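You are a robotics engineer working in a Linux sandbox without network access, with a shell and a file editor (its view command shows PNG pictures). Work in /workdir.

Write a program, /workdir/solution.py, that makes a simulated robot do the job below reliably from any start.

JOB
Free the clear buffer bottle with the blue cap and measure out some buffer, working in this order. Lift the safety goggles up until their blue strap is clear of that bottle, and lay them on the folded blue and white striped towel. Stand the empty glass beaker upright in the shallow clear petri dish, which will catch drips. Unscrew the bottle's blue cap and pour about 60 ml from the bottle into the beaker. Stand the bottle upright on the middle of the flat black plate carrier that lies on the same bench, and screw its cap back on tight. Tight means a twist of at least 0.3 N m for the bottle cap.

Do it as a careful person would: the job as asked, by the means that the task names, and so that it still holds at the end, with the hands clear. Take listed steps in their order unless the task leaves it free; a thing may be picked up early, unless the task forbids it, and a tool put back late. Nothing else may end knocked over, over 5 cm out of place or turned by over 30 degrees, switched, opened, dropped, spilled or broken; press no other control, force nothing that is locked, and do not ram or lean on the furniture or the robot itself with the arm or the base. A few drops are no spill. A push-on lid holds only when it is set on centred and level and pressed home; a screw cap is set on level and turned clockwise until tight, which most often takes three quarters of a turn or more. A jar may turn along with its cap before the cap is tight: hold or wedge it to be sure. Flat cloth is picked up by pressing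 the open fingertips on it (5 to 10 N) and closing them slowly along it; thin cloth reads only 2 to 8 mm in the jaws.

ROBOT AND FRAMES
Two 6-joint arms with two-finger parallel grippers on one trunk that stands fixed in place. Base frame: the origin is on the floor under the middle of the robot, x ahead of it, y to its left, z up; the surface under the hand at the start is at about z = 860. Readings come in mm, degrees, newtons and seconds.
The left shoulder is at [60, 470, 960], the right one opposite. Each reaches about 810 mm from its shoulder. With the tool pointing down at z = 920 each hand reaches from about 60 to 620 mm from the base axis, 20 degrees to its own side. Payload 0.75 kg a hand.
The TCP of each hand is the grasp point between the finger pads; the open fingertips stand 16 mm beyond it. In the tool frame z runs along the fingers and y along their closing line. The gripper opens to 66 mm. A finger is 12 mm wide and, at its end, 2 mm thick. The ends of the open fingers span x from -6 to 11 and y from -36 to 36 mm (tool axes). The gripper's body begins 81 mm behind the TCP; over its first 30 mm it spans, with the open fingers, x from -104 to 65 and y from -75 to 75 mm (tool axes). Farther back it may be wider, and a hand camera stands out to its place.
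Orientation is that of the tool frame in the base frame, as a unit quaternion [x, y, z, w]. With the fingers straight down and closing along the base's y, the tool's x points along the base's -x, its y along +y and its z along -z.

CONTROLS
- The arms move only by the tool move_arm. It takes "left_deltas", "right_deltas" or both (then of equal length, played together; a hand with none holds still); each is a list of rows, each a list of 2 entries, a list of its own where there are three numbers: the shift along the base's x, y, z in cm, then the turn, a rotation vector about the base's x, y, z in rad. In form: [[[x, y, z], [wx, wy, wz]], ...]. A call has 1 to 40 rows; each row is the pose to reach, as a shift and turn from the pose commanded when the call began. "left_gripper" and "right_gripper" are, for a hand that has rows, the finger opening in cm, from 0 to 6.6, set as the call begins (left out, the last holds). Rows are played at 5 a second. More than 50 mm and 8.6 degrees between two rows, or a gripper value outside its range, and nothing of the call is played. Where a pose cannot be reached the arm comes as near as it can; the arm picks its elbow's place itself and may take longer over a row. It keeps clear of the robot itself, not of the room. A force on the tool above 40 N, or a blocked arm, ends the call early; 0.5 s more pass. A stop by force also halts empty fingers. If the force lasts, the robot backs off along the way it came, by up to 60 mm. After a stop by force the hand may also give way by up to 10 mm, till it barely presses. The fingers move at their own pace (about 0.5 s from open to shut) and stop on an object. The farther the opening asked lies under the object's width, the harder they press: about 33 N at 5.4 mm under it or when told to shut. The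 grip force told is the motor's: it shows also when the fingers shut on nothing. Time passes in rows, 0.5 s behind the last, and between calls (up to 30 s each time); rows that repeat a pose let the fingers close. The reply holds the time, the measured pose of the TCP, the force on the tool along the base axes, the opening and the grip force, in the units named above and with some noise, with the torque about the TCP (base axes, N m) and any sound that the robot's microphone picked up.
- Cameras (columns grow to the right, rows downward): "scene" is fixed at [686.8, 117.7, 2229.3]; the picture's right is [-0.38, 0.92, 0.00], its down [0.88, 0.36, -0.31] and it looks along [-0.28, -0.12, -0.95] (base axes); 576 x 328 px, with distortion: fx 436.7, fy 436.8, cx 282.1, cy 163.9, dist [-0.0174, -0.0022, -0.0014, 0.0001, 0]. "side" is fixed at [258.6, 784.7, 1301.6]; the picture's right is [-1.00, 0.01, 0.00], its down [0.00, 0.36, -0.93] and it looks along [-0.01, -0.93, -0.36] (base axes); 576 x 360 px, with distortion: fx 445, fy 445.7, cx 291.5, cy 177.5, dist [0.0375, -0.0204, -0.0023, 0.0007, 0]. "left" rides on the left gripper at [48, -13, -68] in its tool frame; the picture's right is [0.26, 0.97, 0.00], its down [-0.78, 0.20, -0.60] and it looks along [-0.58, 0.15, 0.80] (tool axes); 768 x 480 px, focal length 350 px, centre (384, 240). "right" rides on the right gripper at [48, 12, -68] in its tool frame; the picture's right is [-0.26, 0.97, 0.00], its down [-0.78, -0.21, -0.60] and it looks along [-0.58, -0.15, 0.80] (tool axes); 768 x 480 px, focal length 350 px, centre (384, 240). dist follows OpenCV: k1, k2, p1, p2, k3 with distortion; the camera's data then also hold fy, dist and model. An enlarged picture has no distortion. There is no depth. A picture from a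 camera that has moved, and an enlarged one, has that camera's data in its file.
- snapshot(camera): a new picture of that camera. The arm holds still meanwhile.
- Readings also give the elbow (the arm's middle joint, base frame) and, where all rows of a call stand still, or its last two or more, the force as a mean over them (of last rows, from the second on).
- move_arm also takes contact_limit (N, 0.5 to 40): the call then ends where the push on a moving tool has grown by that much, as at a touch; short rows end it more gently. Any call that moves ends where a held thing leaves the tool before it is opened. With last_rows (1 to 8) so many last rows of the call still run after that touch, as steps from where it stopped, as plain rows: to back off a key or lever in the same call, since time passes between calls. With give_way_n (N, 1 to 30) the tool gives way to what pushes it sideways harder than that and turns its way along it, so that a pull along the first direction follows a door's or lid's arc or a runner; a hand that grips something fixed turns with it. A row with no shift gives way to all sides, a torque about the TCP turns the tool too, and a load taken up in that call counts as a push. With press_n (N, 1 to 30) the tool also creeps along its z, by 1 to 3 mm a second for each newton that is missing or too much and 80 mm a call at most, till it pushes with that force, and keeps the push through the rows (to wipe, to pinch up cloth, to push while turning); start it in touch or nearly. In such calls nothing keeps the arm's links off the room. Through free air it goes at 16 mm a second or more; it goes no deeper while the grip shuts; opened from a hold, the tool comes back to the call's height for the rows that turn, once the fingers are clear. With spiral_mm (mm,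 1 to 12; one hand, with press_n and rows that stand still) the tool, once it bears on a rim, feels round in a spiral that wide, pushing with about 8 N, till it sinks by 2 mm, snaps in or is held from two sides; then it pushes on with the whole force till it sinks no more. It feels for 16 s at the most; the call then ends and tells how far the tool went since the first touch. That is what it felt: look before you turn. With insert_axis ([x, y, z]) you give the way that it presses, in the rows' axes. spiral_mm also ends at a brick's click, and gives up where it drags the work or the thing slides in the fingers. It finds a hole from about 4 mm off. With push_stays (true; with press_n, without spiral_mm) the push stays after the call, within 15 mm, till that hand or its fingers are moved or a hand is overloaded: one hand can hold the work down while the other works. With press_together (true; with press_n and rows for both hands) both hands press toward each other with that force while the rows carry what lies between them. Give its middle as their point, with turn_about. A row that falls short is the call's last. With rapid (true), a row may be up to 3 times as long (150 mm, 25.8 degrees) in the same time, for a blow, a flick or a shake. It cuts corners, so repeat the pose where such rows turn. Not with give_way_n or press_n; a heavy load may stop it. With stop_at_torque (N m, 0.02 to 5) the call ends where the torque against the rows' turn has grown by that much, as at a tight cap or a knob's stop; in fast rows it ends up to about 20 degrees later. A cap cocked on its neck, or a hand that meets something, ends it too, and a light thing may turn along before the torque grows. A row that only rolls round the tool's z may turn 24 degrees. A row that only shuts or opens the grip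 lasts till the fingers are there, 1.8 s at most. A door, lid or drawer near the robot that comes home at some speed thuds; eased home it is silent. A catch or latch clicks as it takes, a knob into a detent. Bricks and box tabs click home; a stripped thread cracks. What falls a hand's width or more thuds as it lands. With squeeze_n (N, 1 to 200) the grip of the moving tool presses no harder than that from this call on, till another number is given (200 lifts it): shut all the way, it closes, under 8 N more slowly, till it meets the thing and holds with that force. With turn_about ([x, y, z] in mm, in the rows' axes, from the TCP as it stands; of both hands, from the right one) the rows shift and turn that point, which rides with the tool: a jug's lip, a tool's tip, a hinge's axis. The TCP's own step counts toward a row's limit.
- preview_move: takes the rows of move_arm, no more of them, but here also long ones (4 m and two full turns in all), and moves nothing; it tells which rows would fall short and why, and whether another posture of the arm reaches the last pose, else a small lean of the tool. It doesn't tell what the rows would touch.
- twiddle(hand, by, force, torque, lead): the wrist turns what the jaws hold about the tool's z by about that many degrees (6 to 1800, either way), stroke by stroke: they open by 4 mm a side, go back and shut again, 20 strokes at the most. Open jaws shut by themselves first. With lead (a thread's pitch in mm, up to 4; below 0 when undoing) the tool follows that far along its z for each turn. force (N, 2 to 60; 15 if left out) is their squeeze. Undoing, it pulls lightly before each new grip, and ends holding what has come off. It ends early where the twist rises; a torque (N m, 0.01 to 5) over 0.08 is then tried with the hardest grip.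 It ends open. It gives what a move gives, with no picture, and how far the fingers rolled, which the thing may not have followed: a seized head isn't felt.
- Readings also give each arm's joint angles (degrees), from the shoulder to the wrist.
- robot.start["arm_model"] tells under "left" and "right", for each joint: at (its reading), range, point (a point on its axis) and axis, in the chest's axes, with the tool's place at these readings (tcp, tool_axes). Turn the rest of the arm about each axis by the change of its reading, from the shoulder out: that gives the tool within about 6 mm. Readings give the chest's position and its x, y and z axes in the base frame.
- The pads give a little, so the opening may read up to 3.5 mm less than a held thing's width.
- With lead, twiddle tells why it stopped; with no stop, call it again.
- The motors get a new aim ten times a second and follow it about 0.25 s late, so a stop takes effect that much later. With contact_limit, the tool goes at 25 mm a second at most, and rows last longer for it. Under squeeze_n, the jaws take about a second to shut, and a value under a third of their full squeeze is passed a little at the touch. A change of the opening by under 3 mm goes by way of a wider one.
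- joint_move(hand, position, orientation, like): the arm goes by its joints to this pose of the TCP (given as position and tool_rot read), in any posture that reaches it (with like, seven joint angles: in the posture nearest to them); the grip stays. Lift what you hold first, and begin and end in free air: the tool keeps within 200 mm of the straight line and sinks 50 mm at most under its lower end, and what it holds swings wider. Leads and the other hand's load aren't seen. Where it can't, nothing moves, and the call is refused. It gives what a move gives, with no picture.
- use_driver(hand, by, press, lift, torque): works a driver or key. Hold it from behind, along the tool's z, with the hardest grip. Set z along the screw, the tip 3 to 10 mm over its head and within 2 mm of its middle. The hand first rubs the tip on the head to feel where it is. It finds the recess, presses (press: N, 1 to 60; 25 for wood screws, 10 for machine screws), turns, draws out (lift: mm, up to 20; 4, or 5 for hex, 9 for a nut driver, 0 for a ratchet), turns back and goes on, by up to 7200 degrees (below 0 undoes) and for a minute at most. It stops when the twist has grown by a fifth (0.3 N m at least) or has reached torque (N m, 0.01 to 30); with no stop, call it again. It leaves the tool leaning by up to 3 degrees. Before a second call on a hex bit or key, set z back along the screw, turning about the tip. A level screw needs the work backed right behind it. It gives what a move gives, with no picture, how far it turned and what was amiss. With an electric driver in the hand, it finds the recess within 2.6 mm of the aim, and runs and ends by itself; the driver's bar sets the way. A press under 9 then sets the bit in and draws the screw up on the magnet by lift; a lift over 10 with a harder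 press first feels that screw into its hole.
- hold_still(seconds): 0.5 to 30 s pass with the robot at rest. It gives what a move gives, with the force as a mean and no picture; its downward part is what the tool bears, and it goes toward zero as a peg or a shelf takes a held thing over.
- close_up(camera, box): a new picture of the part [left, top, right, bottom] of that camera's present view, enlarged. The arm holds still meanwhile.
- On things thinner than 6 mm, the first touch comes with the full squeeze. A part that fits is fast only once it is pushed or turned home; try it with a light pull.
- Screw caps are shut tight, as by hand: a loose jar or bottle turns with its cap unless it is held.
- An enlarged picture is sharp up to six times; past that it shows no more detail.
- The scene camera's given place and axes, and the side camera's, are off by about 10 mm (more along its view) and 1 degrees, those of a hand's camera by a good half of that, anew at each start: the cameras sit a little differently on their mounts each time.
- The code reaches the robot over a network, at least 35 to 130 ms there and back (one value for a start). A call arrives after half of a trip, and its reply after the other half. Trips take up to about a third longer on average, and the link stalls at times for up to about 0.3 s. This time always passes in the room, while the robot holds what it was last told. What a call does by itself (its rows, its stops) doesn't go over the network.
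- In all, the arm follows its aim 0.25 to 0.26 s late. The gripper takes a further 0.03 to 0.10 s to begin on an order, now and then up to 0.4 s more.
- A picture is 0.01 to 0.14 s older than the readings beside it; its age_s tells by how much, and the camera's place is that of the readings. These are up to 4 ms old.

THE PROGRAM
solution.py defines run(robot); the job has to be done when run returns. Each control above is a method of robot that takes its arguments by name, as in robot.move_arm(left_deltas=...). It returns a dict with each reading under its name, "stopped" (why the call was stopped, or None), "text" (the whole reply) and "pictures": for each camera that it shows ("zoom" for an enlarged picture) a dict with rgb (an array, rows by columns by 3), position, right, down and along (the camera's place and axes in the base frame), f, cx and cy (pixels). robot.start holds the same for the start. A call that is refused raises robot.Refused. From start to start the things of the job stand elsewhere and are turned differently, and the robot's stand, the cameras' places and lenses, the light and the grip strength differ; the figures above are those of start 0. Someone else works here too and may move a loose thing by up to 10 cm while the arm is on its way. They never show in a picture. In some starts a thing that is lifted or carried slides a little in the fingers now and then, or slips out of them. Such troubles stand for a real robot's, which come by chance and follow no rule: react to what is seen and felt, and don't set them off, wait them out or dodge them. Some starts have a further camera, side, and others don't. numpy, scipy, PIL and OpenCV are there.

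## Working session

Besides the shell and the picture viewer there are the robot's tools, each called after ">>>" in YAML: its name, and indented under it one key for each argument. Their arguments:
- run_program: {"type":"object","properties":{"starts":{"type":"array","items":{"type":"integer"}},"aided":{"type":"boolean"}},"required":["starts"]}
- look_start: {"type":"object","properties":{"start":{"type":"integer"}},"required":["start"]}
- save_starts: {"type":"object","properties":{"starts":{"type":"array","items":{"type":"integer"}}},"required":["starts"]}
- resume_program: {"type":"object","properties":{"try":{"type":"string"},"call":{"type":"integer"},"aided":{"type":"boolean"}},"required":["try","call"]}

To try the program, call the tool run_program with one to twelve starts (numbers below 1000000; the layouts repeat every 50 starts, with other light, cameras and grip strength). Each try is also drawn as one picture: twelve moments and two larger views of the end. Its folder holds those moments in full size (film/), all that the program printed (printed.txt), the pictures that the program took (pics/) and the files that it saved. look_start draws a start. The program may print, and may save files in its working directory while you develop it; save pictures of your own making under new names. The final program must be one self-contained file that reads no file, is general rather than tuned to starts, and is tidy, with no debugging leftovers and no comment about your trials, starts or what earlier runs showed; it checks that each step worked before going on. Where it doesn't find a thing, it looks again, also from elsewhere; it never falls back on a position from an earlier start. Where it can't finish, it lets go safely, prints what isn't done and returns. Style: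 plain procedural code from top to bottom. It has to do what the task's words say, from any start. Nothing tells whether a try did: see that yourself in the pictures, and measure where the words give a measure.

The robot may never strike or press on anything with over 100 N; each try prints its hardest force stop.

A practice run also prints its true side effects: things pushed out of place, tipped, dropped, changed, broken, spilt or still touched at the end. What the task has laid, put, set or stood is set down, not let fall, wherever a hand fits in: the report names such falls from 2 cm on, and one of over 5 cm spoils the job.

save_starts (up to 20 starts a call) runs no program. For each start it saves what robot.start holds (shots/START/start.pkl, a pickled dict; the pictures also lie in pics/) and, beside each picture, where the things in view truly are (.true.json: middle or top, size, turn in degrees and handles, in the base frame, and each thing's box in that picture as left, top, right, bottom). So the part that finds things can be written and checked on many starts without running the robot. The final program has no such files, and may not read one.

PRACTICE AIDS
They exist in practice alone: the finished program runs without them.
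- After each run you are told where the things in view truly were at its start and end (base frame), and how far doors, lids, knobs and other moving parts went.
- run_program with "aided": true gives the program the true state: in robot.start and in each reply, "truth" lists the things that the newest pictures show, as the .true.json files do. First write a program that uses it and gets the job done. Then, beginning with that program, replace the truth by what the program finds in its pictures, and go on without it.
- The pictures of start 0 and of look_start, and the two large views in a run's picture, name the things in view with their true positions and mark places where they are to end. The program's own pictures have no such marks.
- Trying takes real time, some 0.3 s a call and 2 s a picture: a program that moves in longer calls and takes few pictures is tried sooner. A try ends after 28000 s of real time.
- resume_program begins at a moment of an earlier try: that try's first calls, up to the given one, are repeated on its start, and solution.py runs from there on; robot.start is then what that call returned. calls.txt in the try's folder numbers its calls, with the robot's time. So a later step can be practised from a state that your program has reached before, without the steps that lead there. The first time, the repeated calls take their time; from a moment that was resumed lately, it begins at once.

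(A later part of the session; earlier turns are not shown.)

```bash
cd /workdir && sed -n 1,300p src/f_job.py
```

```text
# ---------------------------------------------------------------- handling

GAPS = {"goggles": (2.5, 12), "beaker": (0.9, 8), "bottle": (53, 63), "cap": (36, 46)}  # of fingers that hold a thing


def by_closeness(values, wanted):
    return sorted(values, key=lambda value: abs(value - wanted))


def headings(hand, point, widest, step, bias=0):
    """Headings for a hand at a point: first straight out from its shoulder, then ever more across."""
    return [heading(point - SHOULDER[hand]) + turn for turn in by_closeness(range(-widest, widest + 1, step), bias)]


def facing_of(pose):
    return heading(pose[1][:, 1]) - 90


def from_above(pose, *heights, back=0):
    """A way down to a pose, which may begin some distance back."""
    way = [shifted(pose, height * UP) for height in heights] + [pose]
    return [shifted(way[0], -back * level(facing_of(pose)))] * (back > 0) + way


def reach_for(hand, name, plan, own_camera=True):
    """Go to the beginning of a plan's best way to a thing, look from there, and return the way to where it is now."""
    for _ in range(3):
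        before = things[name]
        way = go_to_best(hand, plan())
        look(name, *[hand] * own_camera)
        shift = things[name][0] - before[0]
        if length(shift) < 10 and degrees_between(things[name][1], before[1]) < 15:
            return [shifted(pose, shift) for pose in way]
    raise Trouble(f"the {name} does not stay in its place")


def holds(hand, name):
    return GAPS[name][0] <= gap(hand) <= GAPS[name][1]


def take(hand, name, planned):
    """Shut the fingers on a thing, which they centre between them."""
    grip(hand, 0)
    if not holds(hand, name):
        raise Trouble(f"the {hand} hand has no good hold of the {name}")
    seen_from_hand = inverse(pose_of(hand))
    aside = place(seen_from_hand, planned[0])[1]
    held[hand] = name, shifted(compose(seen_from_hand, things[name]), [0, -aside, 0])
    DEBUG('take', name, gap(hand), err(hand, planned), hold_error(hand))


def holding(hand, pose):
    """The tool pose that gives the held thing a pose."""
    return compose(pose, inverse(held[hand][1]))


def set_down(hand, pose, force=3.0):
    """Lower the held thing to just over its place, then press it lightly on."""
    approach(hand, shifted(pose, 3 * UP), UP)
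    DEBUG('over', err(hand, pose), hold_error(hand))
    slide(hand, pose, step=1.5, push=-force * UP)
    DEBUG('down', err(hand, pose), hold_error(hand))


def let_go(hand, opening, floor):
    name = held[hand][0]
    foot, axes = where(name)
    things[name] = at(foot, floor), rot_z(np.radians(heading(axes[:, 0])))
    del held[hand]
    rest(hand)
    grip(hand, opening)


def apart(a, b):
    return length((things[a][0] - things[b][0])[:2])


# ---------------------------------------------------------------- the goggles

TOWEL_TOP = BENCH + 16
STRAP = [((45, -72, 14), 30), ((56, -62, 10), 45), ((31, -79, 21), 12)]  # places for the fingertips, and its heading


def strap_ways():
    """Ways to pinch the goggles' strap, with the fingers along it, and to lift it over the bottle."""
    for side, turn, (tip, along), pitch in itertools.product((1, -1), (0, 180), STRAP, (30, 35, 40, 45)):
        axes = tool(side * along + turn, pitch)
        grasp = np.multiply(tip, [1, side, 1]) - axes @ [0, 0, 16], axes
        yield from_above(compose(things["goggles"], grasp), 180, 60)


def towel_ways():
    """Ways to lay the goggles on the towel, with their low strap towards the carrier if possible."""
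    towards = heading(things["carrier"][0] - things["towel"][0])
    for turn in by_closeness(range(-180, 180, 15), 0):
        yield from_above(holding("right", (at(things["towel"][0], TOWEL_TOP), rot_z(np.radians(towards + turn)))), 60)


def move_goggles():
    if "right" not in held:
        grip("right", 28)
        DEBUG('empty gap', grip("left", 0))
        way = reach_for("right", "goggles", lambda: ranked("right", strap_ways(), 28, None, ["goggles"]))
        slide("right", way[1])
        approach("right", way[2], UP)
        take("right", "goggles", way[2])
        slide("right", *way[1::-1], step=10)
    look("towel")
    way = go_to_best("right", ranked("right", towel_ways(), gap("right"), held["right"], ["towel"]))
    set_down("right", way[-1])
    let_go("right", 28, TOWEL_TOP)
    slide("right", shifted(pose_of("right"), 90 * UP))
    park("right")
    bare = things["towel"]
    look("goggles")
    look("towel")
    if length(things["towel"][0] - bare[0]) < 30:
        things["towel"] = bare
    if apart("goggles", "towel") > 30:
        raise Trouble("the goggles are not on the towel")


# ---------------------------------------------------------------- the beaker

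DISH_FLOOR = BENCH + 4


def rim_ways():
    """Ways to pinch the beaker's wall, of the kind with which the dish is in best reach too."""
    def ways(foot, pitch, side):
        for towards in headings("left", foot, 120, 20):
            wall, axes = foot + 84 * UP + 33.5 * side * level(towards + 90), tool(towards, pitch)
            yield from_above((wall - axes @ [4.5, 0, 0], axes), 50, back=50)

    def merit(kind):
        return min(max([0] + [entry[0] for entry in ranked("left", ways(foot, *kind), 26, None, ["beaker"])])
                   for foot in (things["beaker"][0], at(things["dish"][0], DISH_FLOOR)))

    return ways(things["beaker"][0], *max(itertools.product((0, 20), (1, -1)), key=merit))


def standing_ways(foot, widest, height, back):
    """Ways to stand the held round thing upright on a place, turned as suits the arm."""
    own = facing_of(holding("left", (foot, np.eye(3))))
    return [from_above(holding("left", (foot, rot_z(np.radians(towards - own)))), height, back=back)
            for towards in headings("left", foot, widest, widest // 12)]


def move_beaker():
    if "left" not in held:
        grip("left", 26)
        way = reach_for("left", "beaker", lambda: ranked("left", rim_ways(), 26, None, ["beaker"]))
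        slide("left", way[1])
        approach("left", way[2], UP)
        take("left", "beaker", way[2])
        slide("left", shifted(way[2], 40 * UP), step=8)
    way = reach_for("left", "dish", lambda: ranked(
        "left", standing_ways(at(things["dish"][0], DISH_FLOOR), 120, 36, 90), 8, held["left"], ["dish"]))
    slide("left", way[1], step=12)
    keep('beaker', (snapshot('left'), close_up('scene', where('beaker')[0] + 45 * UP, 70), where('beaker'), held['left'][1], true_place('beaker')))
    set_down("left", way[2])
    let_go("left", 26, DISH_FLOOR)
    slide("left", shifted(pose_of("left"), 65 * UP), step=10)
    park("left")
    look("beaker")
    look("dish")
    DEBUG('placed', apart('beaker', 'dish'), tr(now['last'], 'lab beaker', 'petri dish'))
    if apart("beaker", "dish") > 9:
        raise Trouble("the beaker is not in the dish")


# ---------------------------------------------------------------- the carrier

CARRIER_TOP = BENCH + 24
EASY_REACH = {"left": 736, "right": 645}


def from_shoulder(hand, point):
    return length((point - SHOULDER[hand])[:2])


def off_carrier(points, middles):
    """How far points lie from the carrier as it passes through some places."""
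    local = (points[:, None] - np.reshape(middles, (-1, 3))) @ things["carrier"][1]
    return np.maximum(np.abs(local[..., 0] - 4.5) - 83.5, np.abs(local[..., 1]) - 61).min(1)


def strain(points):
    """How far places lie beyond where both hands work together with ease."""
    beyond = [np.linalg.norm((points - SHOULDER[hand])[..., :2], axis=-1) - EASY_REACH[hand] for hand in HANDS]
    by_beaker = 150 - np.linalg.norm((points - things["dish"][0])[..., :2], axis=-1)
    return np.maximum(np.max(beyond + [by_beaker], 0), 0)


def working_places():
    """Where the bottle can stand to be opened, and where the carrier can be drawn for both hands to reach it."""
    bottle, carrier = things["bottle"][0], things["carrier"][0]
    points = clutter()
    points = np.vstack([points[off_carrier(points, carrier) > 12]] +
                       [place(things[name], SKINS[name]) for name in ("towel", "goggles", "dish")])
    spots = grid(bottle[:2] - 90, bottle[:2] + 91, 15, BENCH).reshape(-1, 3)
    spot_costs = (np.linalg.norm(spots - bottle, axis=1) + 4 * strain(spots)
                  + 20 * np.maximum(55 - cdist(spots, points).min(1), 0))
    goals = grid(carrier[:2] - [240, 120], carrier[:2] + [24, 240], 12, BENCH).reshape(-1, 3)
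    goals = goals[strain(goals) == 0] if strain(carrier) > 10 else [carrier]
    options = []
    for goal in goals:
        lane = np.linspace(carrier, goal, 8)[1:]
        costs = spot_costs + 20 * np.maximum(53 - off_carrier(spots, lane), 0)
        crowding = np.sort(np.maximum(22 - off_carrier(points, lane), 0))[-5:].mean()
        options.append((costs.min() + length(goal - carrier) + 10 * crowding, spots[costs.argmin()], goal))
    return min(options, key=lambda option: option[0])[1:]


def drag_ways(goal):
    """Ways to press the open fingertips on the carrier and to draw it to a goal; beside the bottle if that is on it."""
    middle, axes = things["carrier"]
    shift, loaded = at(goal - middle, 0), apart("bottle", "carrier") < 40
    places = [axes @ [x, y, 0] for x, y in itertools.product(range(-54, 55, 9), range(-36, 37, 9))] if loaded else [0 * UP]
    for offset in sorted(places, key=lambda offset: -offset @ shift):
        for towards, pitch in itertools.product(headings("right", middle + shift / 2, 80, 10), (30, 40, 50, 20)):
            tips = np.array([offset + side * 34 * level(towards + 90) for side in (-1, 1)])
            if (np.abs(tips @ axes)[:, :2] < [60, 40]).all() and not (loaded and np.linalg.norm(tips, axis=1).min() < 44):
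                hand_axes = tool(towards, pitch)
                start = at(middle + offset, CARRIER_TOP) - hand_axes @ [8, 0, 16], hand_axes
                way = from_above(start, 50, back=70)
                if not loaded or ranked("right", [way], 66, None, ["carrier"]):
                    yield way + from_above(shifted(start, shift), 50)[::-1]


def drag_carrier(goal):
    for _ in range(4):
        if length((things["carrier"][0] - goal)[:2]) < 14:
            return
        loaded = apart("bottle", "carrier") < 40
        grip("right", 66)
        way = reach_for("right", "carrier", lambda: ranked(
            "right", drag_ways(goal), 66, ("bottle", None) if loaded else None, ["carrier"]), own_camera=False)
        now.setdefault("carrier home", things["carrier"][0])
        slide("right", *way[:-3])
        approach("right", shifted(way[-3], 3 * UP), UP)
        for force in (5, 10, 15):
            slide("right", way[-3], push=-force * UP)
        along = unit(way[-2][0] - way[-3][0])
        DEBUG('pressed', err('right', way[-3]), st('right')[4], true_place('carrier'))
        for pose in between(way[-3], way[-2], 50, 90):
            slide("right", pose, step=5, push=4 * along - 15 * UP)
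        call('snapshot', camera='scene'); DEBUG('dragged', err('right', pose), st('right')[4], true_place('carrier'))
        rest("right")
        slide("right", shifted(pose_of("right"), 50 * UP), step=10)
        for name in ("bottle", "carrier")[not loaded:]:
            things[name] = at(goal, things[name][0][2]), things[name][1]
        park("right")
        look("carrier")
    raise Trouble("the carrier does not follow the fingers")


# ---------------------------------------------------------------- the bottle and its cap

LEAD = 4 / 360  # of the cap's thread, in mm a degree


def cap_grip(foot, towards):
    """The right hand's pose on the level cap of a bottle: as it holds the cap, or else as it is to grip it."""
    axes = tool(0, now["cap pitch"])
    on_cap = inverse(held["right"][1]) if "right" in held else (8 * UP - axes @ [3.5, 0, 8], axes)
    return compose((foot + 135 * UP, rot_z(np.radians(towards - facing_of(on_cap)))), on_cap)


def stroke_ways(foot, sense):
    """Ways to come down on the cap and to carry it round, the longest first; a sense of 1 is anticlockwise."""
    for span, middle in itertools.product((60, 48, 36), headings("right", foot, 48, 6, 12)):
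        poses = [cap_grip(foot, middle + sense * turn) for turn in np.linspace(-span / 2, span / 2, 5)]
        yield from_above(poses[0], 30) + poses[1:-1] + from_above(poses[-1], 30)[::-1]


def leaving_room(entries, foot):
    """The left hand's ways to a place for the bottle, ranked anew by the room that they leave for work on the cap."""
    strokes = [(merit, np.vstack([arm_balls("right", q, 56)[FINGERS:] for q in path]))
               for merit, _, path in ranked("right", stroke_ways(foot, 1), 56, ("bottle", None), ["bottle"], parked("left"))]

    def room(path):
        own = arm_balls("left", path[-1], 60)
        return max([0] + [min(merit, ball_gap(own, balls) / 30) for merit, balls in strokes])

    return sorted([(merit * room(path), way, path) for merit, way, path in entries], key=lambda entry: -entry[0])


def body_ways(foot):
    """Ways to bring the left fingers round the bottle's neck and down its body."""
    for towards in headings("left", foot, 60, 6):
        yield from_above((foot + 75 * UP + 15 * level(towards), tool(towards, 80)), 65, back=70)


def hold_bottle():
    if "left" not in held:
        grip("left", 66)
        way = reach_for("left", "bottle", lambda: leaving_room(
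```

```bash
cd /workdir && sed -n 300,570p src/f_job.py
```

```text
        way = reach_for("left", "bottle", lambda: leaving_room(
            ranked("left", body_ways(things["bottle"][0]), 66, None, ["bottle"]), things["bottle"][0]), own_camera=False)
        slide("left", way[1])
        approach("left", way[2], UP)
        take("left", "bottle", way[2])
        rest("left")


def make_room():
    """Bring the bottle and the carrier to where both hands can work on them."""
    park("left")
    search(["bottle", "carrier"])
    spot, goal = working_places()
    now["cap pitch"] = np.interp(max(from_shoulder("right", point) for point in (spot, goal)), (580, 645), (48, 57))
    DEBUG('places', spot - things["bottle"][0], goal - things['carrier'][0], now["cap pitch"])
    hold_bottle()
    if length(spot - things["bottle"][0]) > 10:
        slide("left", shifted(pose_of("left"), 25 * UP), step=8)
        entries = ranked("left", standing_ways(spot, 60, 25, 0), gap("left"), held["left"], ["bottle"])
        set_down("left", go_to_best("left", leaving_room(entries, spot))[-1])
        settle_bottle(BENCH)
    drag_carrier(goal)


def settle_bottle(floor):
    """Let the bottle stand by itself for a moment, and hold it again."""
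    let_go("left", 66, floor)
    call("hold_still", seconds=1.5)
    take("left", "bottle", pose_of("left"))


def neck_foot():
    """Where an upright bottle would stand whose neck is where the held one's is."""
    return place(where("bottle"), 143 * UP) - 143 * UP


def stroke(angles, risen, rise):
    """The right hand's poses on the cap at some headings, as it goes along the thread."""
    return [shifted(cap_grip(neck_foot(), angle), (risen + rise * k / (len(angles) - 1)) * UP)
            for k, angle in enumerate(angles)]


def grip_cap(poses):
    approach("right", poses[0], UP)
    grip("right", 0)
    if not holds("right", "cap"):
        raise Trouble("the right hand has no good hold of the cap")


def open_bottle():
    steady_bottle("bottle", BENCH)
    way = go_to_best("right", ranked("right", stroke_ways(neck_foot(), 1), 56, None, ["bottle"]))
    grip("right", 56)
    span = degrees_between(way[0][1], way[-1][1])
    angles = facing_of(way[0]) + np.linspace(0, span, 9)
    for undone in np.arange(0, 720, span):
        poses = stroke(angles, min(undone, 300) * LEAD, span * LEAD)
        if undone:
            slide("right", *poses[-2::-1], turn=8)
        grip_cap(poses)
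        in_hand = compose(inverse(pose_of("right")), (neck_foot() + (135 + min(undone, 300) * LEAD) * UP, np.eye(3)))
        slide("right", *poses[1:], turn=4.5, push=1.5 * UP)
        call('snapshot', camera='scene'); DEBUG('stroke', round(undone + span), err('right', poses[-1]), st('right')[4], rel())
        if undone + span > 250:
            slide("right", shifted(poses[-1], 10 * UP), step=3, push=0 * UP)
            DEBUG('pull', compose(pose_of("right"), in_hand)[0] - neck_foot(), st('right')[4])
            if (compose(pose_of("right"), in_hand)[0] - neck_foot())[2] > 143:
                break
            slide("right", poses[-1], push=0 * UP)
        grip("right", 54)
    else:
        raise Trouble("the cap does not come off")
    slide("right", way[-1], step=8)
    held["right"] = "cap", in_hand
    DEBUG('cap', hold_error('right'))
    park("right")


# ---------------------------------------------------------------- pouring

DRY_TILT = 60  # up to which the bottle keeps its buffer


def pour_pose(towards, side, tilt):
    """The tool's pose with the bottle tilted sideways; its lip nears the beaker's mouth as the tilt grows."""
    own = facing_of(holding("left", (UP, np.eye(3))))
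    tip = rot(level(towards) * np.radians(-side * tilt))
    across = level(towards + 90 * side)
    short, over = (np.interp(tilt, (0, 40, 60, 95), values) for values in ((100, 50, 10, 10), (95, 76, 56, 30)))
    lip = things["beaker"][0] - short * across + (95 + over) * UP
    return holding("left", (lip - tip @ (18.5 * across + 148 * UP), tip @ rot_z(np.radians(towards - own))))


def pour_kinds():
    return [(towards, side) for side in (-1, 1) for towards in headings("left", things["beaker"][0], 60, 10)]


def pour_ways():
    return [[pour_pose(*kind, tilt) for tilt in (0, 20, 40, DRY_TILT, 95)] for kind in pour_kinds()]


def watching_ways():
    """Poses from which the right hand's camera looks at the beaker's lower part from low down, beside the cap."""
    eye, axes = model["right", "camera"]
    ray, foot = axes @ unit([-0.56, -0.27, 1]), things["beaker"][0]
    for distance, towards in itertools.product((220, 260, 300), headings("right", foot, 60, 8)):
        pitch = min(range(30, 90), key=lambda pitch: abs((tool(0, pitch) @ ray)[2] + SLOPE))
        axes = tool(towards - heading(tool(0, pitch) @ ray), pitch)
        yield [(foot + 20 * UP - axes @ (eye + distance * ray), axes)]


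SLOPE = 0.17


def start_pour():
    global SLOPE; SLOPE = (0.17, 0.38)[int(now["whole", "scene"]["f"] * 10) % 2]; DEBUG('slope', SLOPE)
    slide("left", shifted(pose_of("left"), 40 * UP), step=8)
    ways = pour_ways()
    way = go_to_best("left", ranked("left", ways, gap("left"), held["left"]))
    now["kind"] = pour_kinds()[[w is way for w in ways].index(True)]
    DEBUG('pour', now['kind'], hold_error('left'))
    slide("left", *way[1:3])
    go_to_best("right", ranked("right", watching_ways(), gap("right"), held["right"]))
    rest("right")
    DEBUG('watch', where('cap')[0] - things['beaker'][0], facing_of(pose_of('right')))


def tip_bottle(degrees):
    """Tilt the bottle further by the wrist's last joint alone."""
    turn = np.radians([0, 0, 0, 0, 0, -now["kind"][1] * degrees])
    if command("left", [aim["left"] + turn * part for part in np.linspace(0, 1, int(abs(degrees) / 3) + 2)[1:]]):
        raise Trouble("the left arm was stopped as it poured")


def test_pour():
    now['beaker at pour'] = things['beaker'][0]
    pose = pour_pose(*now["kind"], DRY_TILT)
    slide("left", pose, step=6, turn=3)
    rest("left")
    keep('whole', snapshot('right'))
    for step in (0, 8, 6, 4, 2, 1.5, 1.5, 1.2, 1.2, -24):
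        tip_bottle(step)
        call("hold_still", seconds=3.0)
        v = keep('pour', close_up("right", things["beaker"][0] + 22 * UP, 45))
        DEBUG('tilt', (pose_of('left')[0] - pose[0]).round(1), v['pose'][0], hold_error('left'))
    park("right")
    slide("left", *[pour_pose(*now["kind"], tilt) for tilt in (40, 20, 0)])


def sight(shape, foot):
    """Where the scene camera sees the foot of a blue ring that should stand at a place."""
    view = close_up("scene", foot + SHAPES[shape][0][0][0] * UP, 50)
    view["clear"][:] = 1
    score, middle, _ = find_shape(shape, [view], foot[:2] - 15, foot[:2] + 15, foot[2])
    keep('sight', (shape, view, foot)); DEBUG('sight', shape, round(score, 2), middle - foot, middle, true_place('cap' if shape == 'cap' else 'bottle'))
    if score < 0.4:
        raise Trouble(f"the {shape} is not to be seen")
    return middle


def stand_bottle():
    def plan():
        foot = at(things["carrier"][0], CARRIER_TOP)
        return leaving_room(ranked("left", standing_ways(foot, 36, 25, 100), gap("left"), held["left"], ["carrier"]), foot)

    way = reach_for("left", "carrier", plan, own_camera=False)
    slide("left", way[1])
    set_down("left", way[2])
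    settle_bottle(CARRIER_TOP)
    steady_bottle("collar", CARRIER_TOP)


def steady_bottle(shape, floor):
    """Press the held bottle lightly on what it stands on, and see exactly where it is."""
    rest("left", -4 * UP)
    things["bottle"] = sight(shape, at(neck_foot(), floor)), np.eye(3)
    held["left"] = "bottle", compose(inverse(pose_of("left")), things["bottle"])


def check_cap():
    """See how the cap sits in the fingers. Returns by how many degrees it has tipped in them."""
    before = held["right"][1]
    view = snapshot("right")
    hold, score = cap_in_hand(view, before)
    keep('cap', (view, before, hold))
    if score < 0.5:
        raise Trouble("the cap is not to be seen in the hand")
    held["right"] = "cap", hold
    DEBUG('cap in hand', round(score, 2), place(hold, 8 * UP) - place(before, 8 * UP), round(degrees_between(before[1], hold[1])), hold_error('right'))
    return degrees_between(before[1], hold[1])


def cap_height():
    return (where("cap")[0] - neck_foot())[2]


def set_cap_on():
    """Try the level cap on the neck, each time after a look and a little further afield, till it sinks in."""
    check_cap()
    for _ in range(3):
        way = go_to_best("right", ranked("right", stroke_ways(neck_foot(), -1), gap("right"), None, ["bottle"]))
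        if check_cap() < 3:
            break
    angles = now["angles"] = facing_of(way[0]) - np.linspace(0, degrees_between(way[0][1], way[-1][1]), 9)
    for trial in range(14):
        aside = 0.75 * np.sqrt(max(trial - 1, 0)) * level(137.5 * trial)
        approach("right", shifted(cap_grip(neck_foot(), angles[0]), 18 * UP + aside), UP)
        foot, axes = where("cap")
        held["right"] = "cap", compose(inverse(pose_of("right")), (sight("cap", foot), axes))
        seat = cap_grip(neck_foot(), angles[0])
        slide("right", shifted(seat, 15.5 * UP + aside), step=1.5)
        DEBUG('over neck', aside, where('cap')[0] - neck_foot(), rel())
        slide("right", shifted(seat, 7 * UP + aside), step=1.5, push=-1.5 * UP)
        DEBUG('  on neck', where('cap')[0] - neck_foot(), rel(), st('right')[4])
        if cap_height() < 145.5:
            slide("right", shifted(seat, 3 * UP), step=1.5, push=-4 * UP)
            DEBUG('  in neck', where('cap')[0] - neck_foot(), rel(), st('right')[4])
            if cap_height() < 142.5:
                return
        slide("right", shifted(pose_of("right"), (155 - cap_height()) * UP), step=3, push=0 * UP)
    raise Trouble("the cap does not go on the neck")


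def screw_cap():
    angles, done = now["angles"], 0
    span = angles[0] - angles[-1]
    for k in range(20):
        if k == 1:
            del held["right"]
        poses = stroke(angles, max(300 - done, 0) * LEAD, -span * LEAD)
        if k:
            grip("right", 54)
            slide("right", *[pose for pose, angle in zip(poses, angles) if angle > facing + 2][::-1], poses[0], turn=8)
            grip_cap(poses)
        stopped = glide("right", poses[1:], turn=3, push=-3 * UP, stop_at_torque=0.5)
        facing = angles[0] - degrees_between(pose_of("right")[1], poses[0][1])
        done += angles[0] - facing
        call('snapshot', camera='scene'); DEBUG('screw', round(done), err('right', poses[-1]), st('right')[6], st('left')[6], rel())
        if stopped and angles[0] - facing < 20:
            break
    grip("right", 56)
    slide("right", shifted(pose_of("right"), 35 * UP), step=8)
    park("right")


def leave_bottle():
    let_go("left", 66, CARRIER_TOP)
    slide("left", *from_above(pose_of("left"), 65, back=70)[1::-1], step=10)
    park("left")
    look("bottle")


def return_carrier():
    home = now.get("carrier home", things["carrier"][0])
    if length(things["carrier"][0] - home) > 25:
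        drag_carrier(home)
        look("bottle")
        DEBUG('end', apart('bottle', 'carrier'), true_place('bottle'), true_place('carrier'))


def prepare():
    for shift in ([0, 0, 0], [30, -20, 15]):
        if calibrate(survey(np.array(shift, float))):
            search(LEAST_SCORES)
            now["back edge"] = max(foot[0] for foot, _ in things.values()) + 100
            return
    raise Trouble("the cameras' pictures of the bench do not agree")
```

```bash
cd /workdir && cat dev/dbg.py dev/fake.py dev/dryall.sh dev/off.py dev/build.sh dev/v9.py dev/v10.py dev/lay2.py
```

```text
import pickle, time as _time
np.set_printoptions(precision=2, suppress=True, linewidth=220)
LOG=[]
def DEBUG(*a):
    with open('debug.txt','a') as f: print('[%.0f]'%now.get('time',0),*a,file=f)
def keep(tag,v): LOG.append((tag,v)); return v
def save():
    pickle.dump({'log':LOG,'model':model,'lead':lead,'aim':aim,'now':{k:v for k,v in now.items() if k!='robot'}},open('log.pkl','wb'))
def restore(robot,run,exact=True):
    d=pickle.load(open('/workdir/runs/%s/log.pkl'%run,'rb'))
    model.update(d['model']); now.update(d['now']); now['robot']=robot
    call('hold_still',seconds=0.5)
    for h in HANDS: forget_aim(h)
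    if exact and 'aim' in d: aim.update(d['aim']); lead.update(d['lead'])
def truth(r,name):
    return [t for t in r['truth'] if t['name']==name and ('centre' in t or name=='bench carrier')][0]
def jgo(hand,pose,q=None,**kw):
    q=nearest_posture(hand,pose,joints(hand) if q is None else np.radians(q))
    assert q is not None,'no ik'
    return play(hand,joint_line(hand,joints(hand),q),**kw)
def err(hand,pose):
    a=pose_of(hand); return np.r_[a[0]-pose[0],np.degrees(rotvec(a[1]@pose[1].T))].round(1)
def st(hand): return 'gap',gap(hand),now[hand+'_finger_force'],'F',now[hand+'_force'],'T',now[hand+'_torque']
def fine(hand,pose,n=4,tol=1.0,**kw):
    slide(hand,pose,**kw); out=[err(hand,pose)]
    for k in range(n):
        d,a=miss(hand,pose)
        if d<tol and a<.7: break
        slide(hand,pose); out.append(err(hand,pose))
    return ' '.join(map(str,out))
def tr(r,*names):
    return [(t['name'],t['centre'],t['yaw'],t['tilt'],t['foot_top_z']) for t in r['truth'] if t['name'] in names and 'centre' in t]
def peek(cam,c,r,*names):
    v=keep('peek',close_up(cam,np.array(c,float),r)); DEBUG('  peek',len(LOG),tr(now['last'],*names)); return v
def fixside(robot):
    model['side','camera']=np.zeros(3),np.eye(3); now['whole','side']=make_view('side',robot.snapshot(camera='side')['pictures']['side'])
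_call=call
def call(control,**a):
    r=_call(control,**a); now['last']={k:v for k,v in r.items() if k!='pictures'}
    if r.get('stopped'): DEBUG('STOP',control,r['stopped'])
    for k in r:
        if 'sound' in k or 'hear' in k or 'short' in k: DEBUG('NOTE',k,r[k])
    return r
def rel():
    try: return _rel()
    except IndexError: return 'no truth'
def _rel():
    b,c=truth(now['last'],'buffer bottle'),truth(now['last'],'bottle cap')
    return 'cap-b %s %d tilt %d %d b %s %d'%(np.array(c['centre'])-b['centre'],(c['yaw']-b['yaw'])%360,b['tilt'],c['tilt'],b['centre'],b['yaw'])
def jac(h,q):
    p,R=forward(h,q); J=np.zeros((6,6))
    for i in range(6):
        d=np.zeros(6); d[i]=1e-5; p2,R2=forward(h,q+d); J[:3,i]=(p2-p)/1e-5/1000; J[3:,i]=rotvec(R2@R.T)/1e-5
    return J
_play=play
def play(hand,path,push=None,**o):
    r=_play(hand,path,push,**o); m=miss(hand,forward(hand,path[-1]))
    if m[0]>25 or m[1]>8: DEBUG('MISS',hand,m,np.degrees(path[-1]))
    return r
TRUE={'bottle':'buffer bottle','beaker':'lab beaker','dish':'petri dish','carrier':'bench carrier','goggles':'safety goggles','towel':'blotting towel','cap':'bottle cap'}
MID={'bottle':74,'beaker':47.5,'goggles':37,'cap':8}
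def true_place(name):
    try: t=truth(now['last'],TRUE[name]); return t.get('centre') or t['top'],t['yaw'],t.get('tilt')
    except Exception: return None
def hold_error(hand):
    name=held[hand][0]; t=true_place(name)
    if not t: return 'no truth'
    w=where(name); return 'true-model %s tilt true %s model %.1f'%((np.array(t[0])-place(w,[0,0,MID[name]])).round(1),t[2],np.degrees(np.arccos(min(w[1][2,2],1))))
def slim(x):
    if isinstance(x,dict) and 'rgb' in x and x['rgb'].ndim==3:
        return dict(x,rgb=cv2.imencode('.jpg',x['rgb'],[cv2.IMWRITE_JPEG_QUALITY,97,cv2.IMWRITE_JPEG_SAMPLING_FACTOR,cv2.IMWRITE_JPEG_SAMPLING_FACTOR_444])[1],clear=cv2.imencode('.png',x['clear'].astype(np.uint8))[1])
    if isinstance(x,(list,tuple)): return type(x)(slim(y) for y in x)
    if isinstance(x,dict): return {k:slim(v) for k,v in x.items()}
    return x
def keep(tag,v): LOG.append((tag,slim(v))); return v
def state(): return dict(model=dict(model),lead=dict(lead),aim=dict(aim),droop=dict(droop),things=dict(things),held=dict(held),now={k:v for k,v in now.items() if k!='robot'})
MARKS={}; NCALL=[0]
def mark(tag): MARKS[tag]=dict(state(),ncall=NCALL[0]); DEBUG('MARK',tag,'call',NCALL[0])
def save(): pickle.dump(dict(state(),log=LOG,marks=MARKS),open('log.pkl','wb'))
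def restore(robot,run,tag=None):
    d=pickle.load(open('/workdir/runs/%s/log.pkl'%run,'rb'))
    if tag: d=d['marks'][tag]; NCALL[0]=d['ncall']
    for k in('model','lead','aim','droop','things','held','now'): globals()[k].update(d[k])
    now['robot']=robot
_call2=call
def call(control,**a):
    NCALL[0]+=1
    return _call2(control,**a)
def guarded(*steps):
    import traceback
    try:
        for s in steps:
            t=_time.process_time(); s(); DEBUG('cpu',round(_time.process_time()-t,1)); mark(s.__name__)
    except Exception: DEBUG(traceback.format_exc()[-700:])
    save()
def miss(hand,pose):
    a=pose_of(hand); return length(a[0]-pose[0]),degrees_between(a[1],pose[1])
def fixup(): now.setdefault("back edge", max(foot[0] for foot, _ in things.values()) + 100)
def fixup(): now.setdefault("back edge", max(foot[0] for foot, _ in things.values()) + 100); now.setdefault("cap pitch", 52)
def resteady(): steady_bottle("collar", CARRIER_TOP)
_call3=call; INHAND={}
def call(control,**a):
    r=_call3(control,**a)
    for h in HANDS:
        if h not in held: INHAND.pop(h,0); continue
        n=held[h][0]; t=true_place(n)
        if not t or 'left_joint angles' not in now: continue
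        p=place(inverse(pose_of(h)),np.array(t[0])); w=compose(pose_of(h),held[h][1]); dt=t[2]-np.degrees(np.arccos(min(w[1][2,2],1)))
        if h in INHAND and length(p-INHAND[h][0])>3.5: DEBUG('SLID',n,(p-INHAND[h][0]).round(0),'tilt off',round(dt),'z',t[0][2],'gap',gap(h))
        INHAND[h]=p,dt
    return r
"kinematic dry run of the planner on the true layouts"
from dev.chk0 import *
import dev.off as O, time, traceback
load('020_start0'); model.update(model_from(np.zeros(len(SPREAD))))
def setq(h,q,g=None):
    m=q-model[h,'offset']; now[h+'_joint angles']=np.insert(np.degrees(m*motor_signs(h)),2,0); p,R=as_told(h,m); now[h+'_position']=p; now[h+'_tool_rot']=Rotation.from_matrix(R).as_quat()
    if g is not None: now[h+'_finger_gap']=g
OUT=[]; ROWS=[0]
def f_play(h,path,push=None,**o): setq(h,path[-1]); ROWS[0]+=len(path)+3
def f_grip(h,o,**k): now[h+'_finger_gap']=o; return o
def f_take(h,name,planned): now[h+"_finger_gap"]=np.mean(GAPS[name]); held[h]=name,compose(inverse(pose_of(h)),things[name])
def f_go(hand,entries):
    for m,way,path in entries[:8]:
        if go_to(hand,path[0]):
            n=sys._getframe(1).f_code.co_name
            if n!='park': OUT.append('%s:%s m%.2f e%.1f'%(n[:4] if n!='reach_for' else sys._getframe(1).f_locals['name'][:4],hand[0],m,ease(hand,path)))
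            return way
    raise Trouble('no way (%d entries) in %s'%(len(entries),sys._getframe(1).f_code.co_name))
O.play=f_play; O.swing=lambda h,q:setq(h,q); O.search=lambda *a:0; O.sight=lambda sh,foot:foot; O.check_cap=lambda:0; O.close_up=lambda *a:{"pose":[0]}; O.command=lambda *a,**k:None; O.true_place=lambda n:0; O.grip=f_grip; O.take=f_take; O.go_to_best=f_go; O.look=lambda *a,**k:None; O.DEBUG=lambda *a:None; O.keep=lambda t,v:v; O.hold_error=lambda h:0; O.tr=lambda *a:0
def f_clutter():
    b=now['b0']; P=np.array([[x,y,0] for x in np.linspace(-43,43,22) for y in(-64,64)]+[[x,y,0] for y in np.linspace(-64,64,32) for x in(-43,43)])
    return np.vstack([P@rot_z(np.radians(-6)).T+b+[195,120,10],[[b[0]+295,y,870] for y in range(-500,300,8)]])
O.clutter=f_clutter; O.call=lambda *a,**k:0; O.snapshot=lambda *a:0; O.st=lambda h:[0]*9; O.rel=lambda:0
def f_grip(h,o,**k): now[h+'_finger_gap']=o or 41; return o or 41
O.grip=f_grip
def f_screw(): held.pop('right'); slide('right',shifted(pose_of('right'),35*UP)); park('right')
O.screw_cap=f_screw
_wp=working_places
def f_wp():
    r=_wp(); OUT.append('spot %s goal %s'%((r[0]-things['bottle'][0])[:2].astype(int),(r[1]-things['carrier'][0])[:2].astype(int))); return r
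O.working_places=f_wp
import inspect
_src=open('/workdir/src/b_plan.py').read(); _src=_src[_src.index('def clearance'):_src.index('def ease')].replace('def clearance','def why').replace('return min(least + [ball_gap(balls, others)])','least+=[ball_gap(balls,others)]; names=["floor","base","wall"]+[n for n in set(things)-{load and load[0]} for _ in POSTS[n]]+["arm"]; k=np.argsort(least)[:3]; return [(names[i],round(float(least[i]))) for i in k]')
exec(_src,O.__dict__); why=O.why
def layout(s):
    T=true_things(s); things.clear(); held.clear(); OUT.clear(); ROWS[0]=0; now['last']={}; now.pop('carrier home',0)
    for n,k in TRUE.items():
        if n=='cap': continue
        t=T.get(k) or T[k+' top']; c=t.get('centre') or t['top']
        things[n]=at(c,BENCH),rot_z(np.radians(t['yaw']+90 if n in('goggles','carrier') else 0))
    for h in HANDS: setq(h,parked(h),66)
    now['back edge']=max(f[0] for f,_ in things.values())+100
    now['b0']=things['bottle'][0]
    return T
def dry(steps,starts):
    for s in starts:
        layout(s); t=time.time()
        try:
            for f in steps:
                f()
                if f.__name__=='move_beaker' and len(steps)>2: OUT.clear()
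        except Trouble as e: OUT.append('TROUBLE %s'%e)
        print(s,'%.0fs'%(time.time()-t),'%ds'%(ROWS[0]/5),' | '.join(OUT),flush=True)
if __name__=='__main__':
    import os; exec(os.environ.get('SET',''),O.__dict__)
    dry([getattr(O,n) for n in sys.argv[1].split(',')],eval(sys.argv[2]))
cd /workdir; ALL=${ALL:-move_goggles,move_beaker,make_room,open_bottle,start_pour,test_pour,stand_bottle,set_cap_on,screw_cap,leave_bottle,return_carrier}
(timeout 570 python3 -m dev.fake $ALL "list(${1:-range(40)})[::2]" > /tmp/a.txt 2>&1 &  timeout 570 python3 -m dev.fake $ALL "list(${1:-range(40)})[1::2]" > /tmp/b.txt 2>&1; wait); cat /tmp/a.txt /tmp/b.txt | sort -n | sed 's/ e1.0//g; s/ | /|/g; s/|swing//g; s/:[lr] m0*/ /g; s/spot \[0 0\]//; s/ r[2-9][0-9]\/[0-9]//g; s/ e0/ e/g' | cut -c1-250
import sys,glob,json
sys.path.insert(0,'/workdir/dev')
for _f in sorted(glob.glob('/workdir/src/*.py'))+['/workdir/dev/dbg.py']: exec(compile(open(_f).read(),_f,'exec'))
from mont import montage
def load(run):
    d=pickle.load(open(f'/workdir/runs/{run}/log.pkl','rb'))
    model.update(d['model']); now.update(d['now']); things.update(d.get('things',{})); return fat(d['log'])
def fat(x):
    if isinstance(x,dict) and 'rgb' in x and x['rgb'].ndim<3: return dict(x,rgb=cv2.imdecode(x['rgb'],1),clear=cv2.imdecode(x['clear'],0).astype(np.float32))
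    if isinstance(x,(list,tuple)): return type(x)(fat(y) for y in x)
    if isinstance(x,dict): return {k:fat(v) for k,v in x.items()}
    return x
def fix(v): v['pose']=true_camera(v,model); return v
def bgr(v,g=.7): return np.ascontiguousarray((255*(v['rgb'][...,::-1]/255.)**g).astype(np.uint8))
def draw(im,v,P,col=(0,255,0),closed=False,k=1):
    cv2.polylines(im,[np.round(((project(v,P)+.5)*k-.5)*8).astype(np.int32)],closed,col,1,cv2.LINE_AA,3)
def facing(v,centre,r,n=400,up=UP):
    "the view resampled on a plane through centre that faces the camera"
    a=unit(centre-v['pose'][0]); x=unit(np.cross(a,up)); y=np.cross(a,x); t=np.linspace(-r,r,n)
    P=centre+t[None,:,None]*x+t[:,None,None]*y
    w=dict(v,pose=(v['pose'][0],np.stack([x,y,a],1)),f=length(centre-v['pose'][0])*(n-1)/2/r,cx=n/2,cy=n/2,rgb=sample(v['rgb'],project(v,P))); w.pop('dist',0); w.pop('fy',0); return w
cd /workdir; cat src/*.py dev/dbg.py "$@" > solution.py; python3 -m py_compile solution.py; date
from dev.off import *
L=load(sys.argv[1]); ims=[bgr(v) for t,v in L if t in sys.argv[2].split(',')]
ims=[ims[i] for i in eval(sys.argv[3])] if len(sys.argv)>3 else ims
w=int(sys.argv[4]) if len(sys.argv)>4 else 560; cols=1680//w if len(ims)>4 else 2
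ims=[cv2.resize(i,(w,int(w*.6)),interpolation=cv2.INTER_AREA) for i in ims]; ims+=[0*ims[0]]*(-len(ims)%cols)
cv2.imwrite('/tmp/m.png',np.vstack([np.hstack(ims[k:k+cols]) for k in range(0,len(ims),cols)]))
from dev.off import *
L=[v for t,v in load(sys.argv[1]) if t=='pour']; foot=things['beaker'][0]
idx=eval(sys.argv[2]); r=int(sys.argv[3]); F=[facing(L[i],foot+22*UP,46,276) for i in [r]+idx]
top=[];bot=[]
for f in F[1:]:
    im=bgr(f,1)
    d=np.log(blur(f['rgb'],1.5)+8)-np.log(blur(F[0]['rgb'],1.5)+8); d-=np.median(d[40:100],axis=(0,1)); d=np.clip(128+400*d[...,::-1],0,255).astype(np.uint8).copy()
    for z in range(0,45,10):
        p=project(f,foot+z*UP+38*f['pose'][1][:,0]).astype(int); cv2.line(im,tuple(p),(p[0]+12,p[1]),(0,0,255),1); cv2.line(d,tuple(p),(p[0]+12,p[1]),(0,0,255),1)
    top.append(im[60:240]); bot.append(d[60:240])
cv2.imwrite('/tmp/m.png',np.vstack([np.hstack(top),np.hstack(bot)]))
from dev.fake import *
for s in range(40):
    layout(s); b,c,d=(things[n][0] for n in('bottle','carrier','dish'))
    print(s,'b',b[:2].astype(int),'L%d R%d'%(from_shoulder('left',b),from_shoulder('right',b)),'c',(c-b)[:2].astype(int),'%d'%heading(things['carrier'][1][:,0]),'L%d R%d'%(from_shoulder('left',c),from_shoulder('right',c)),'d',(d-b)[:2].astype(int),'t',(things['towel'][0]-b)[:2].astype(int))
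```

```bash
cd /workdir && sed -i 's/^O.screw_cap=f_screw/O.screw_cap=f_screw; O.tip_bottle=lambda d:0/' dev/fake.py && time bash dev/dryall.sh "[0,1,2,3,4,5,6,7]"; python3 -m dev.lay2
```

```text
0 7s 280s  goal [-60   0]|bott .76|carr .99|open .41 e.7|star .25|star 1.00|carr .64 e.8|set_ .71|carr .98
1 7s 311s spot [-15   0] goal [-72 -12]|bott .80|make .76|carr .28 e.8|open .50 e.8|star .25 e.9|star .69 e.9|carr .59|set_ .45 e.6|carr .64 e.7
2 5s 241s  goal [0 0]|bott .67|open .55|star .25|star .73|carr .51 e.9|set_ .46 e.7
3 5s 190s spot [-15 -30] goal [-24  24]|bott .70|make .77|carr .99|open .43 e.8|star .25|TROUBLE no way (0 entries) in start_pour
4 7s 311s spot [-30 -15] goal [-72 156]|bott .79|make .65|carr .65 e.6|open .43 e.6|star .25|star .60 e.8|carr .55 e.8|set_ .45 e.8|carr .02
5 8s 297s  goal [-84  96]|bott 1.00|carr 1.00|open .55 e.9|star .25 e.6|star .87|carr .63 e.7|set_ .70 e.9|carr .91
6 7s 284s  goal [-36   0]|bott .63|carr .87 e.9|open .47 e.8|star .25|star 1.00|carr .55 e.9|set_ .48 e.9|carr .94
7 8s 294s  goal [-36 108]|bott 1.00|carr 1.00|open .55 e.9|star .25|star .95|carr .64 e.7|set_ .85|carr 1.00
0 b [375  50] L525 R607 c [ 194 -156] -4 L768 R625 d [ 28 147] t [ -97 -260]
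1 b [375 100] L485 R651 c [ 211 -104] 3 L708 R702 d [ 48 207] t [ -66 -339]
2 b [375  50] L525 R607 c [180 -96] 22 L715 R651 d [ 54 248] t [ -90 -300]
3 b [425 100] L519 R676 c [ 150 -198] -67 L766 R635 d [ 40 301] t [ -94 -242]
4 b [475  50] L590 R665 c [ 153 -266] -19 L890 R622 d [ 58 205] t [ -53 -237]
5 b [375  50] L525 R607 c [ 222 -254] 93 L861 R599 d [  9 221] t [ -32 -202]
6 b [375  50] L525 R607 c [ 207 -102] -148 L738 R668 d [ 32 161] t [ -93 -251]
7 b [375  50] L525 R607 c [ 137 -294] -117 L845 R505 d [ 82 167] t [-102 -318]
8 b [375  50] L525 R607 c [ 195 -188] 180 L793 R608 d [ 71 183] t [ -42 -241]
9 b [425   0] L595 R595 c [ 128 -239] 87 L863 R544 d [ 52 162] t [ -50 -200]
10 b [375 -50] L607 R525 c [ 197 -196] -158 L880 R558 d [ 39 217] t [ -76 -259]
11 b [375  50] L525 R607 c [192 -85] 1 L715 R668 d [ 29 187] t [-102 -247]
12 b [375 -50] L607 R525 c [152 -65] 98 L748 R586 d [ 72 157] t [ -57 -313]
13 b [425  50] L556 R635 c [ 172 -253] 24 L860 R599 d [ 36 191] t [ -92 -236]
14 b [375   0] L565 R565 c [ 155 -221] 147 L835 R531 d [  9 286] t [ -73 -199]
15 b [425   0] L595 R595 c [ 165 -176] -74 L835 R606 d [ 10 300] t [ -85 -245]
16 b [375  50] L525 R607 c [ 147 -297] 100 L852 R513 d [ 57 285] t [ -57 -265]
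17 b [375   0] L565 R565 c [ 188 -108] 25 L766 R619 d [ 33 209] t [ -88 -191]
18 b [375  50] L525 R607 c [ 164 -182] -166 L769 R586 d [ 43 195] t [ -94 -284]
19 b [375  50] L525 R607 c [ 160 -223] -57 L799 R560 d [ 35 166] t [ -52 -280]
20 b [425  50] L556 R635 c [ 191 -175] -33 L814 R654 d [ 18 159] t [ -59 -286]
21 b [425   0] L595 R595 c [ 146 -264] -167 L894 R550 d [ 41 233] t [ -87 -222]
22 b [ 425 -100] L676 R519 c [ 170 -215] -118 L949 R557 d [ 60 206] t [ -59 -298]
23 b [375  50] L525 R607 c [203 -99] 169 L733 R667 d [ 51 241] t [-111 -263]
24 b [375  50] L525 R607 c [ 129 -195] -83 L758 R550 d [ 46 239] t [ -93 -284]
25 b [375  50] L525 R607 c [ 196 -278] 39 L865 R565 d [ 55 240] t [-107 -313]
26 b [ 425 -100] L676 R519 c [ 185 -109] -40 L873 R608 d [  8 303] t [ -98 -195]
27 b [375 100] L485 R651 c [ 180 -261] -127 L801 R583 d [ 47 257] t [ -53 -341]
28 b [475 -50] L665 R590 c [ 165 -226] -161 L944 R611 d [ 47 198] t [ -73 -286]
29 b [375 100] L485 R651 c [ 175 -278] -140 L812 R570 d [ 72 177] t [ -80 -185]
30 b [425   0] L595 R595 c [203 -75] 23 L787 R691 d [ 45 286] t [-111 -297]
31 b [375   0] L565 R565 c [ 175 -191] -166 L822 R563 d [ 69 160] t [ -87 -245]
32 b [375  50] L525 R607 c [ 160 -149] 107 L741 R602 d [ 24 208] t [ -69 -317]
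33 b [375  50] L525 R607 c [ 189 -168] 9 L774 R614 d [ 46 156] t [ -93 -238]
34 b [375  50] L525 R607 c [196 -67] -57 L705 R682 d [ 72 158] t [ -31 -279]
35 b [475 -50] L665 R590 c [ 178 -210] -39 L940 R629 d [ 36 157] t [ -71 -262]
36 b [425 100] L519 R676 c [ 174 -255] 71 L825 R624 d [ 52 245] t [ -35 -205]
37 b [375 -50] L607 R525 c [ 187 -260] 89 L927 R526 d [ 36 175] t [ -76 -235]
38 b [375 100] L485 R651 c [ 194 -169] 21 L741 R647 d [-46 148] t [ -48 -260]
39 b [375   0] L565 R565 c [ 154 -138] -90 L767 R574 d [ 30 272] t [-100 -263]
real	0m29.552s
user	0m54.849s
sys	0m1.398s
```

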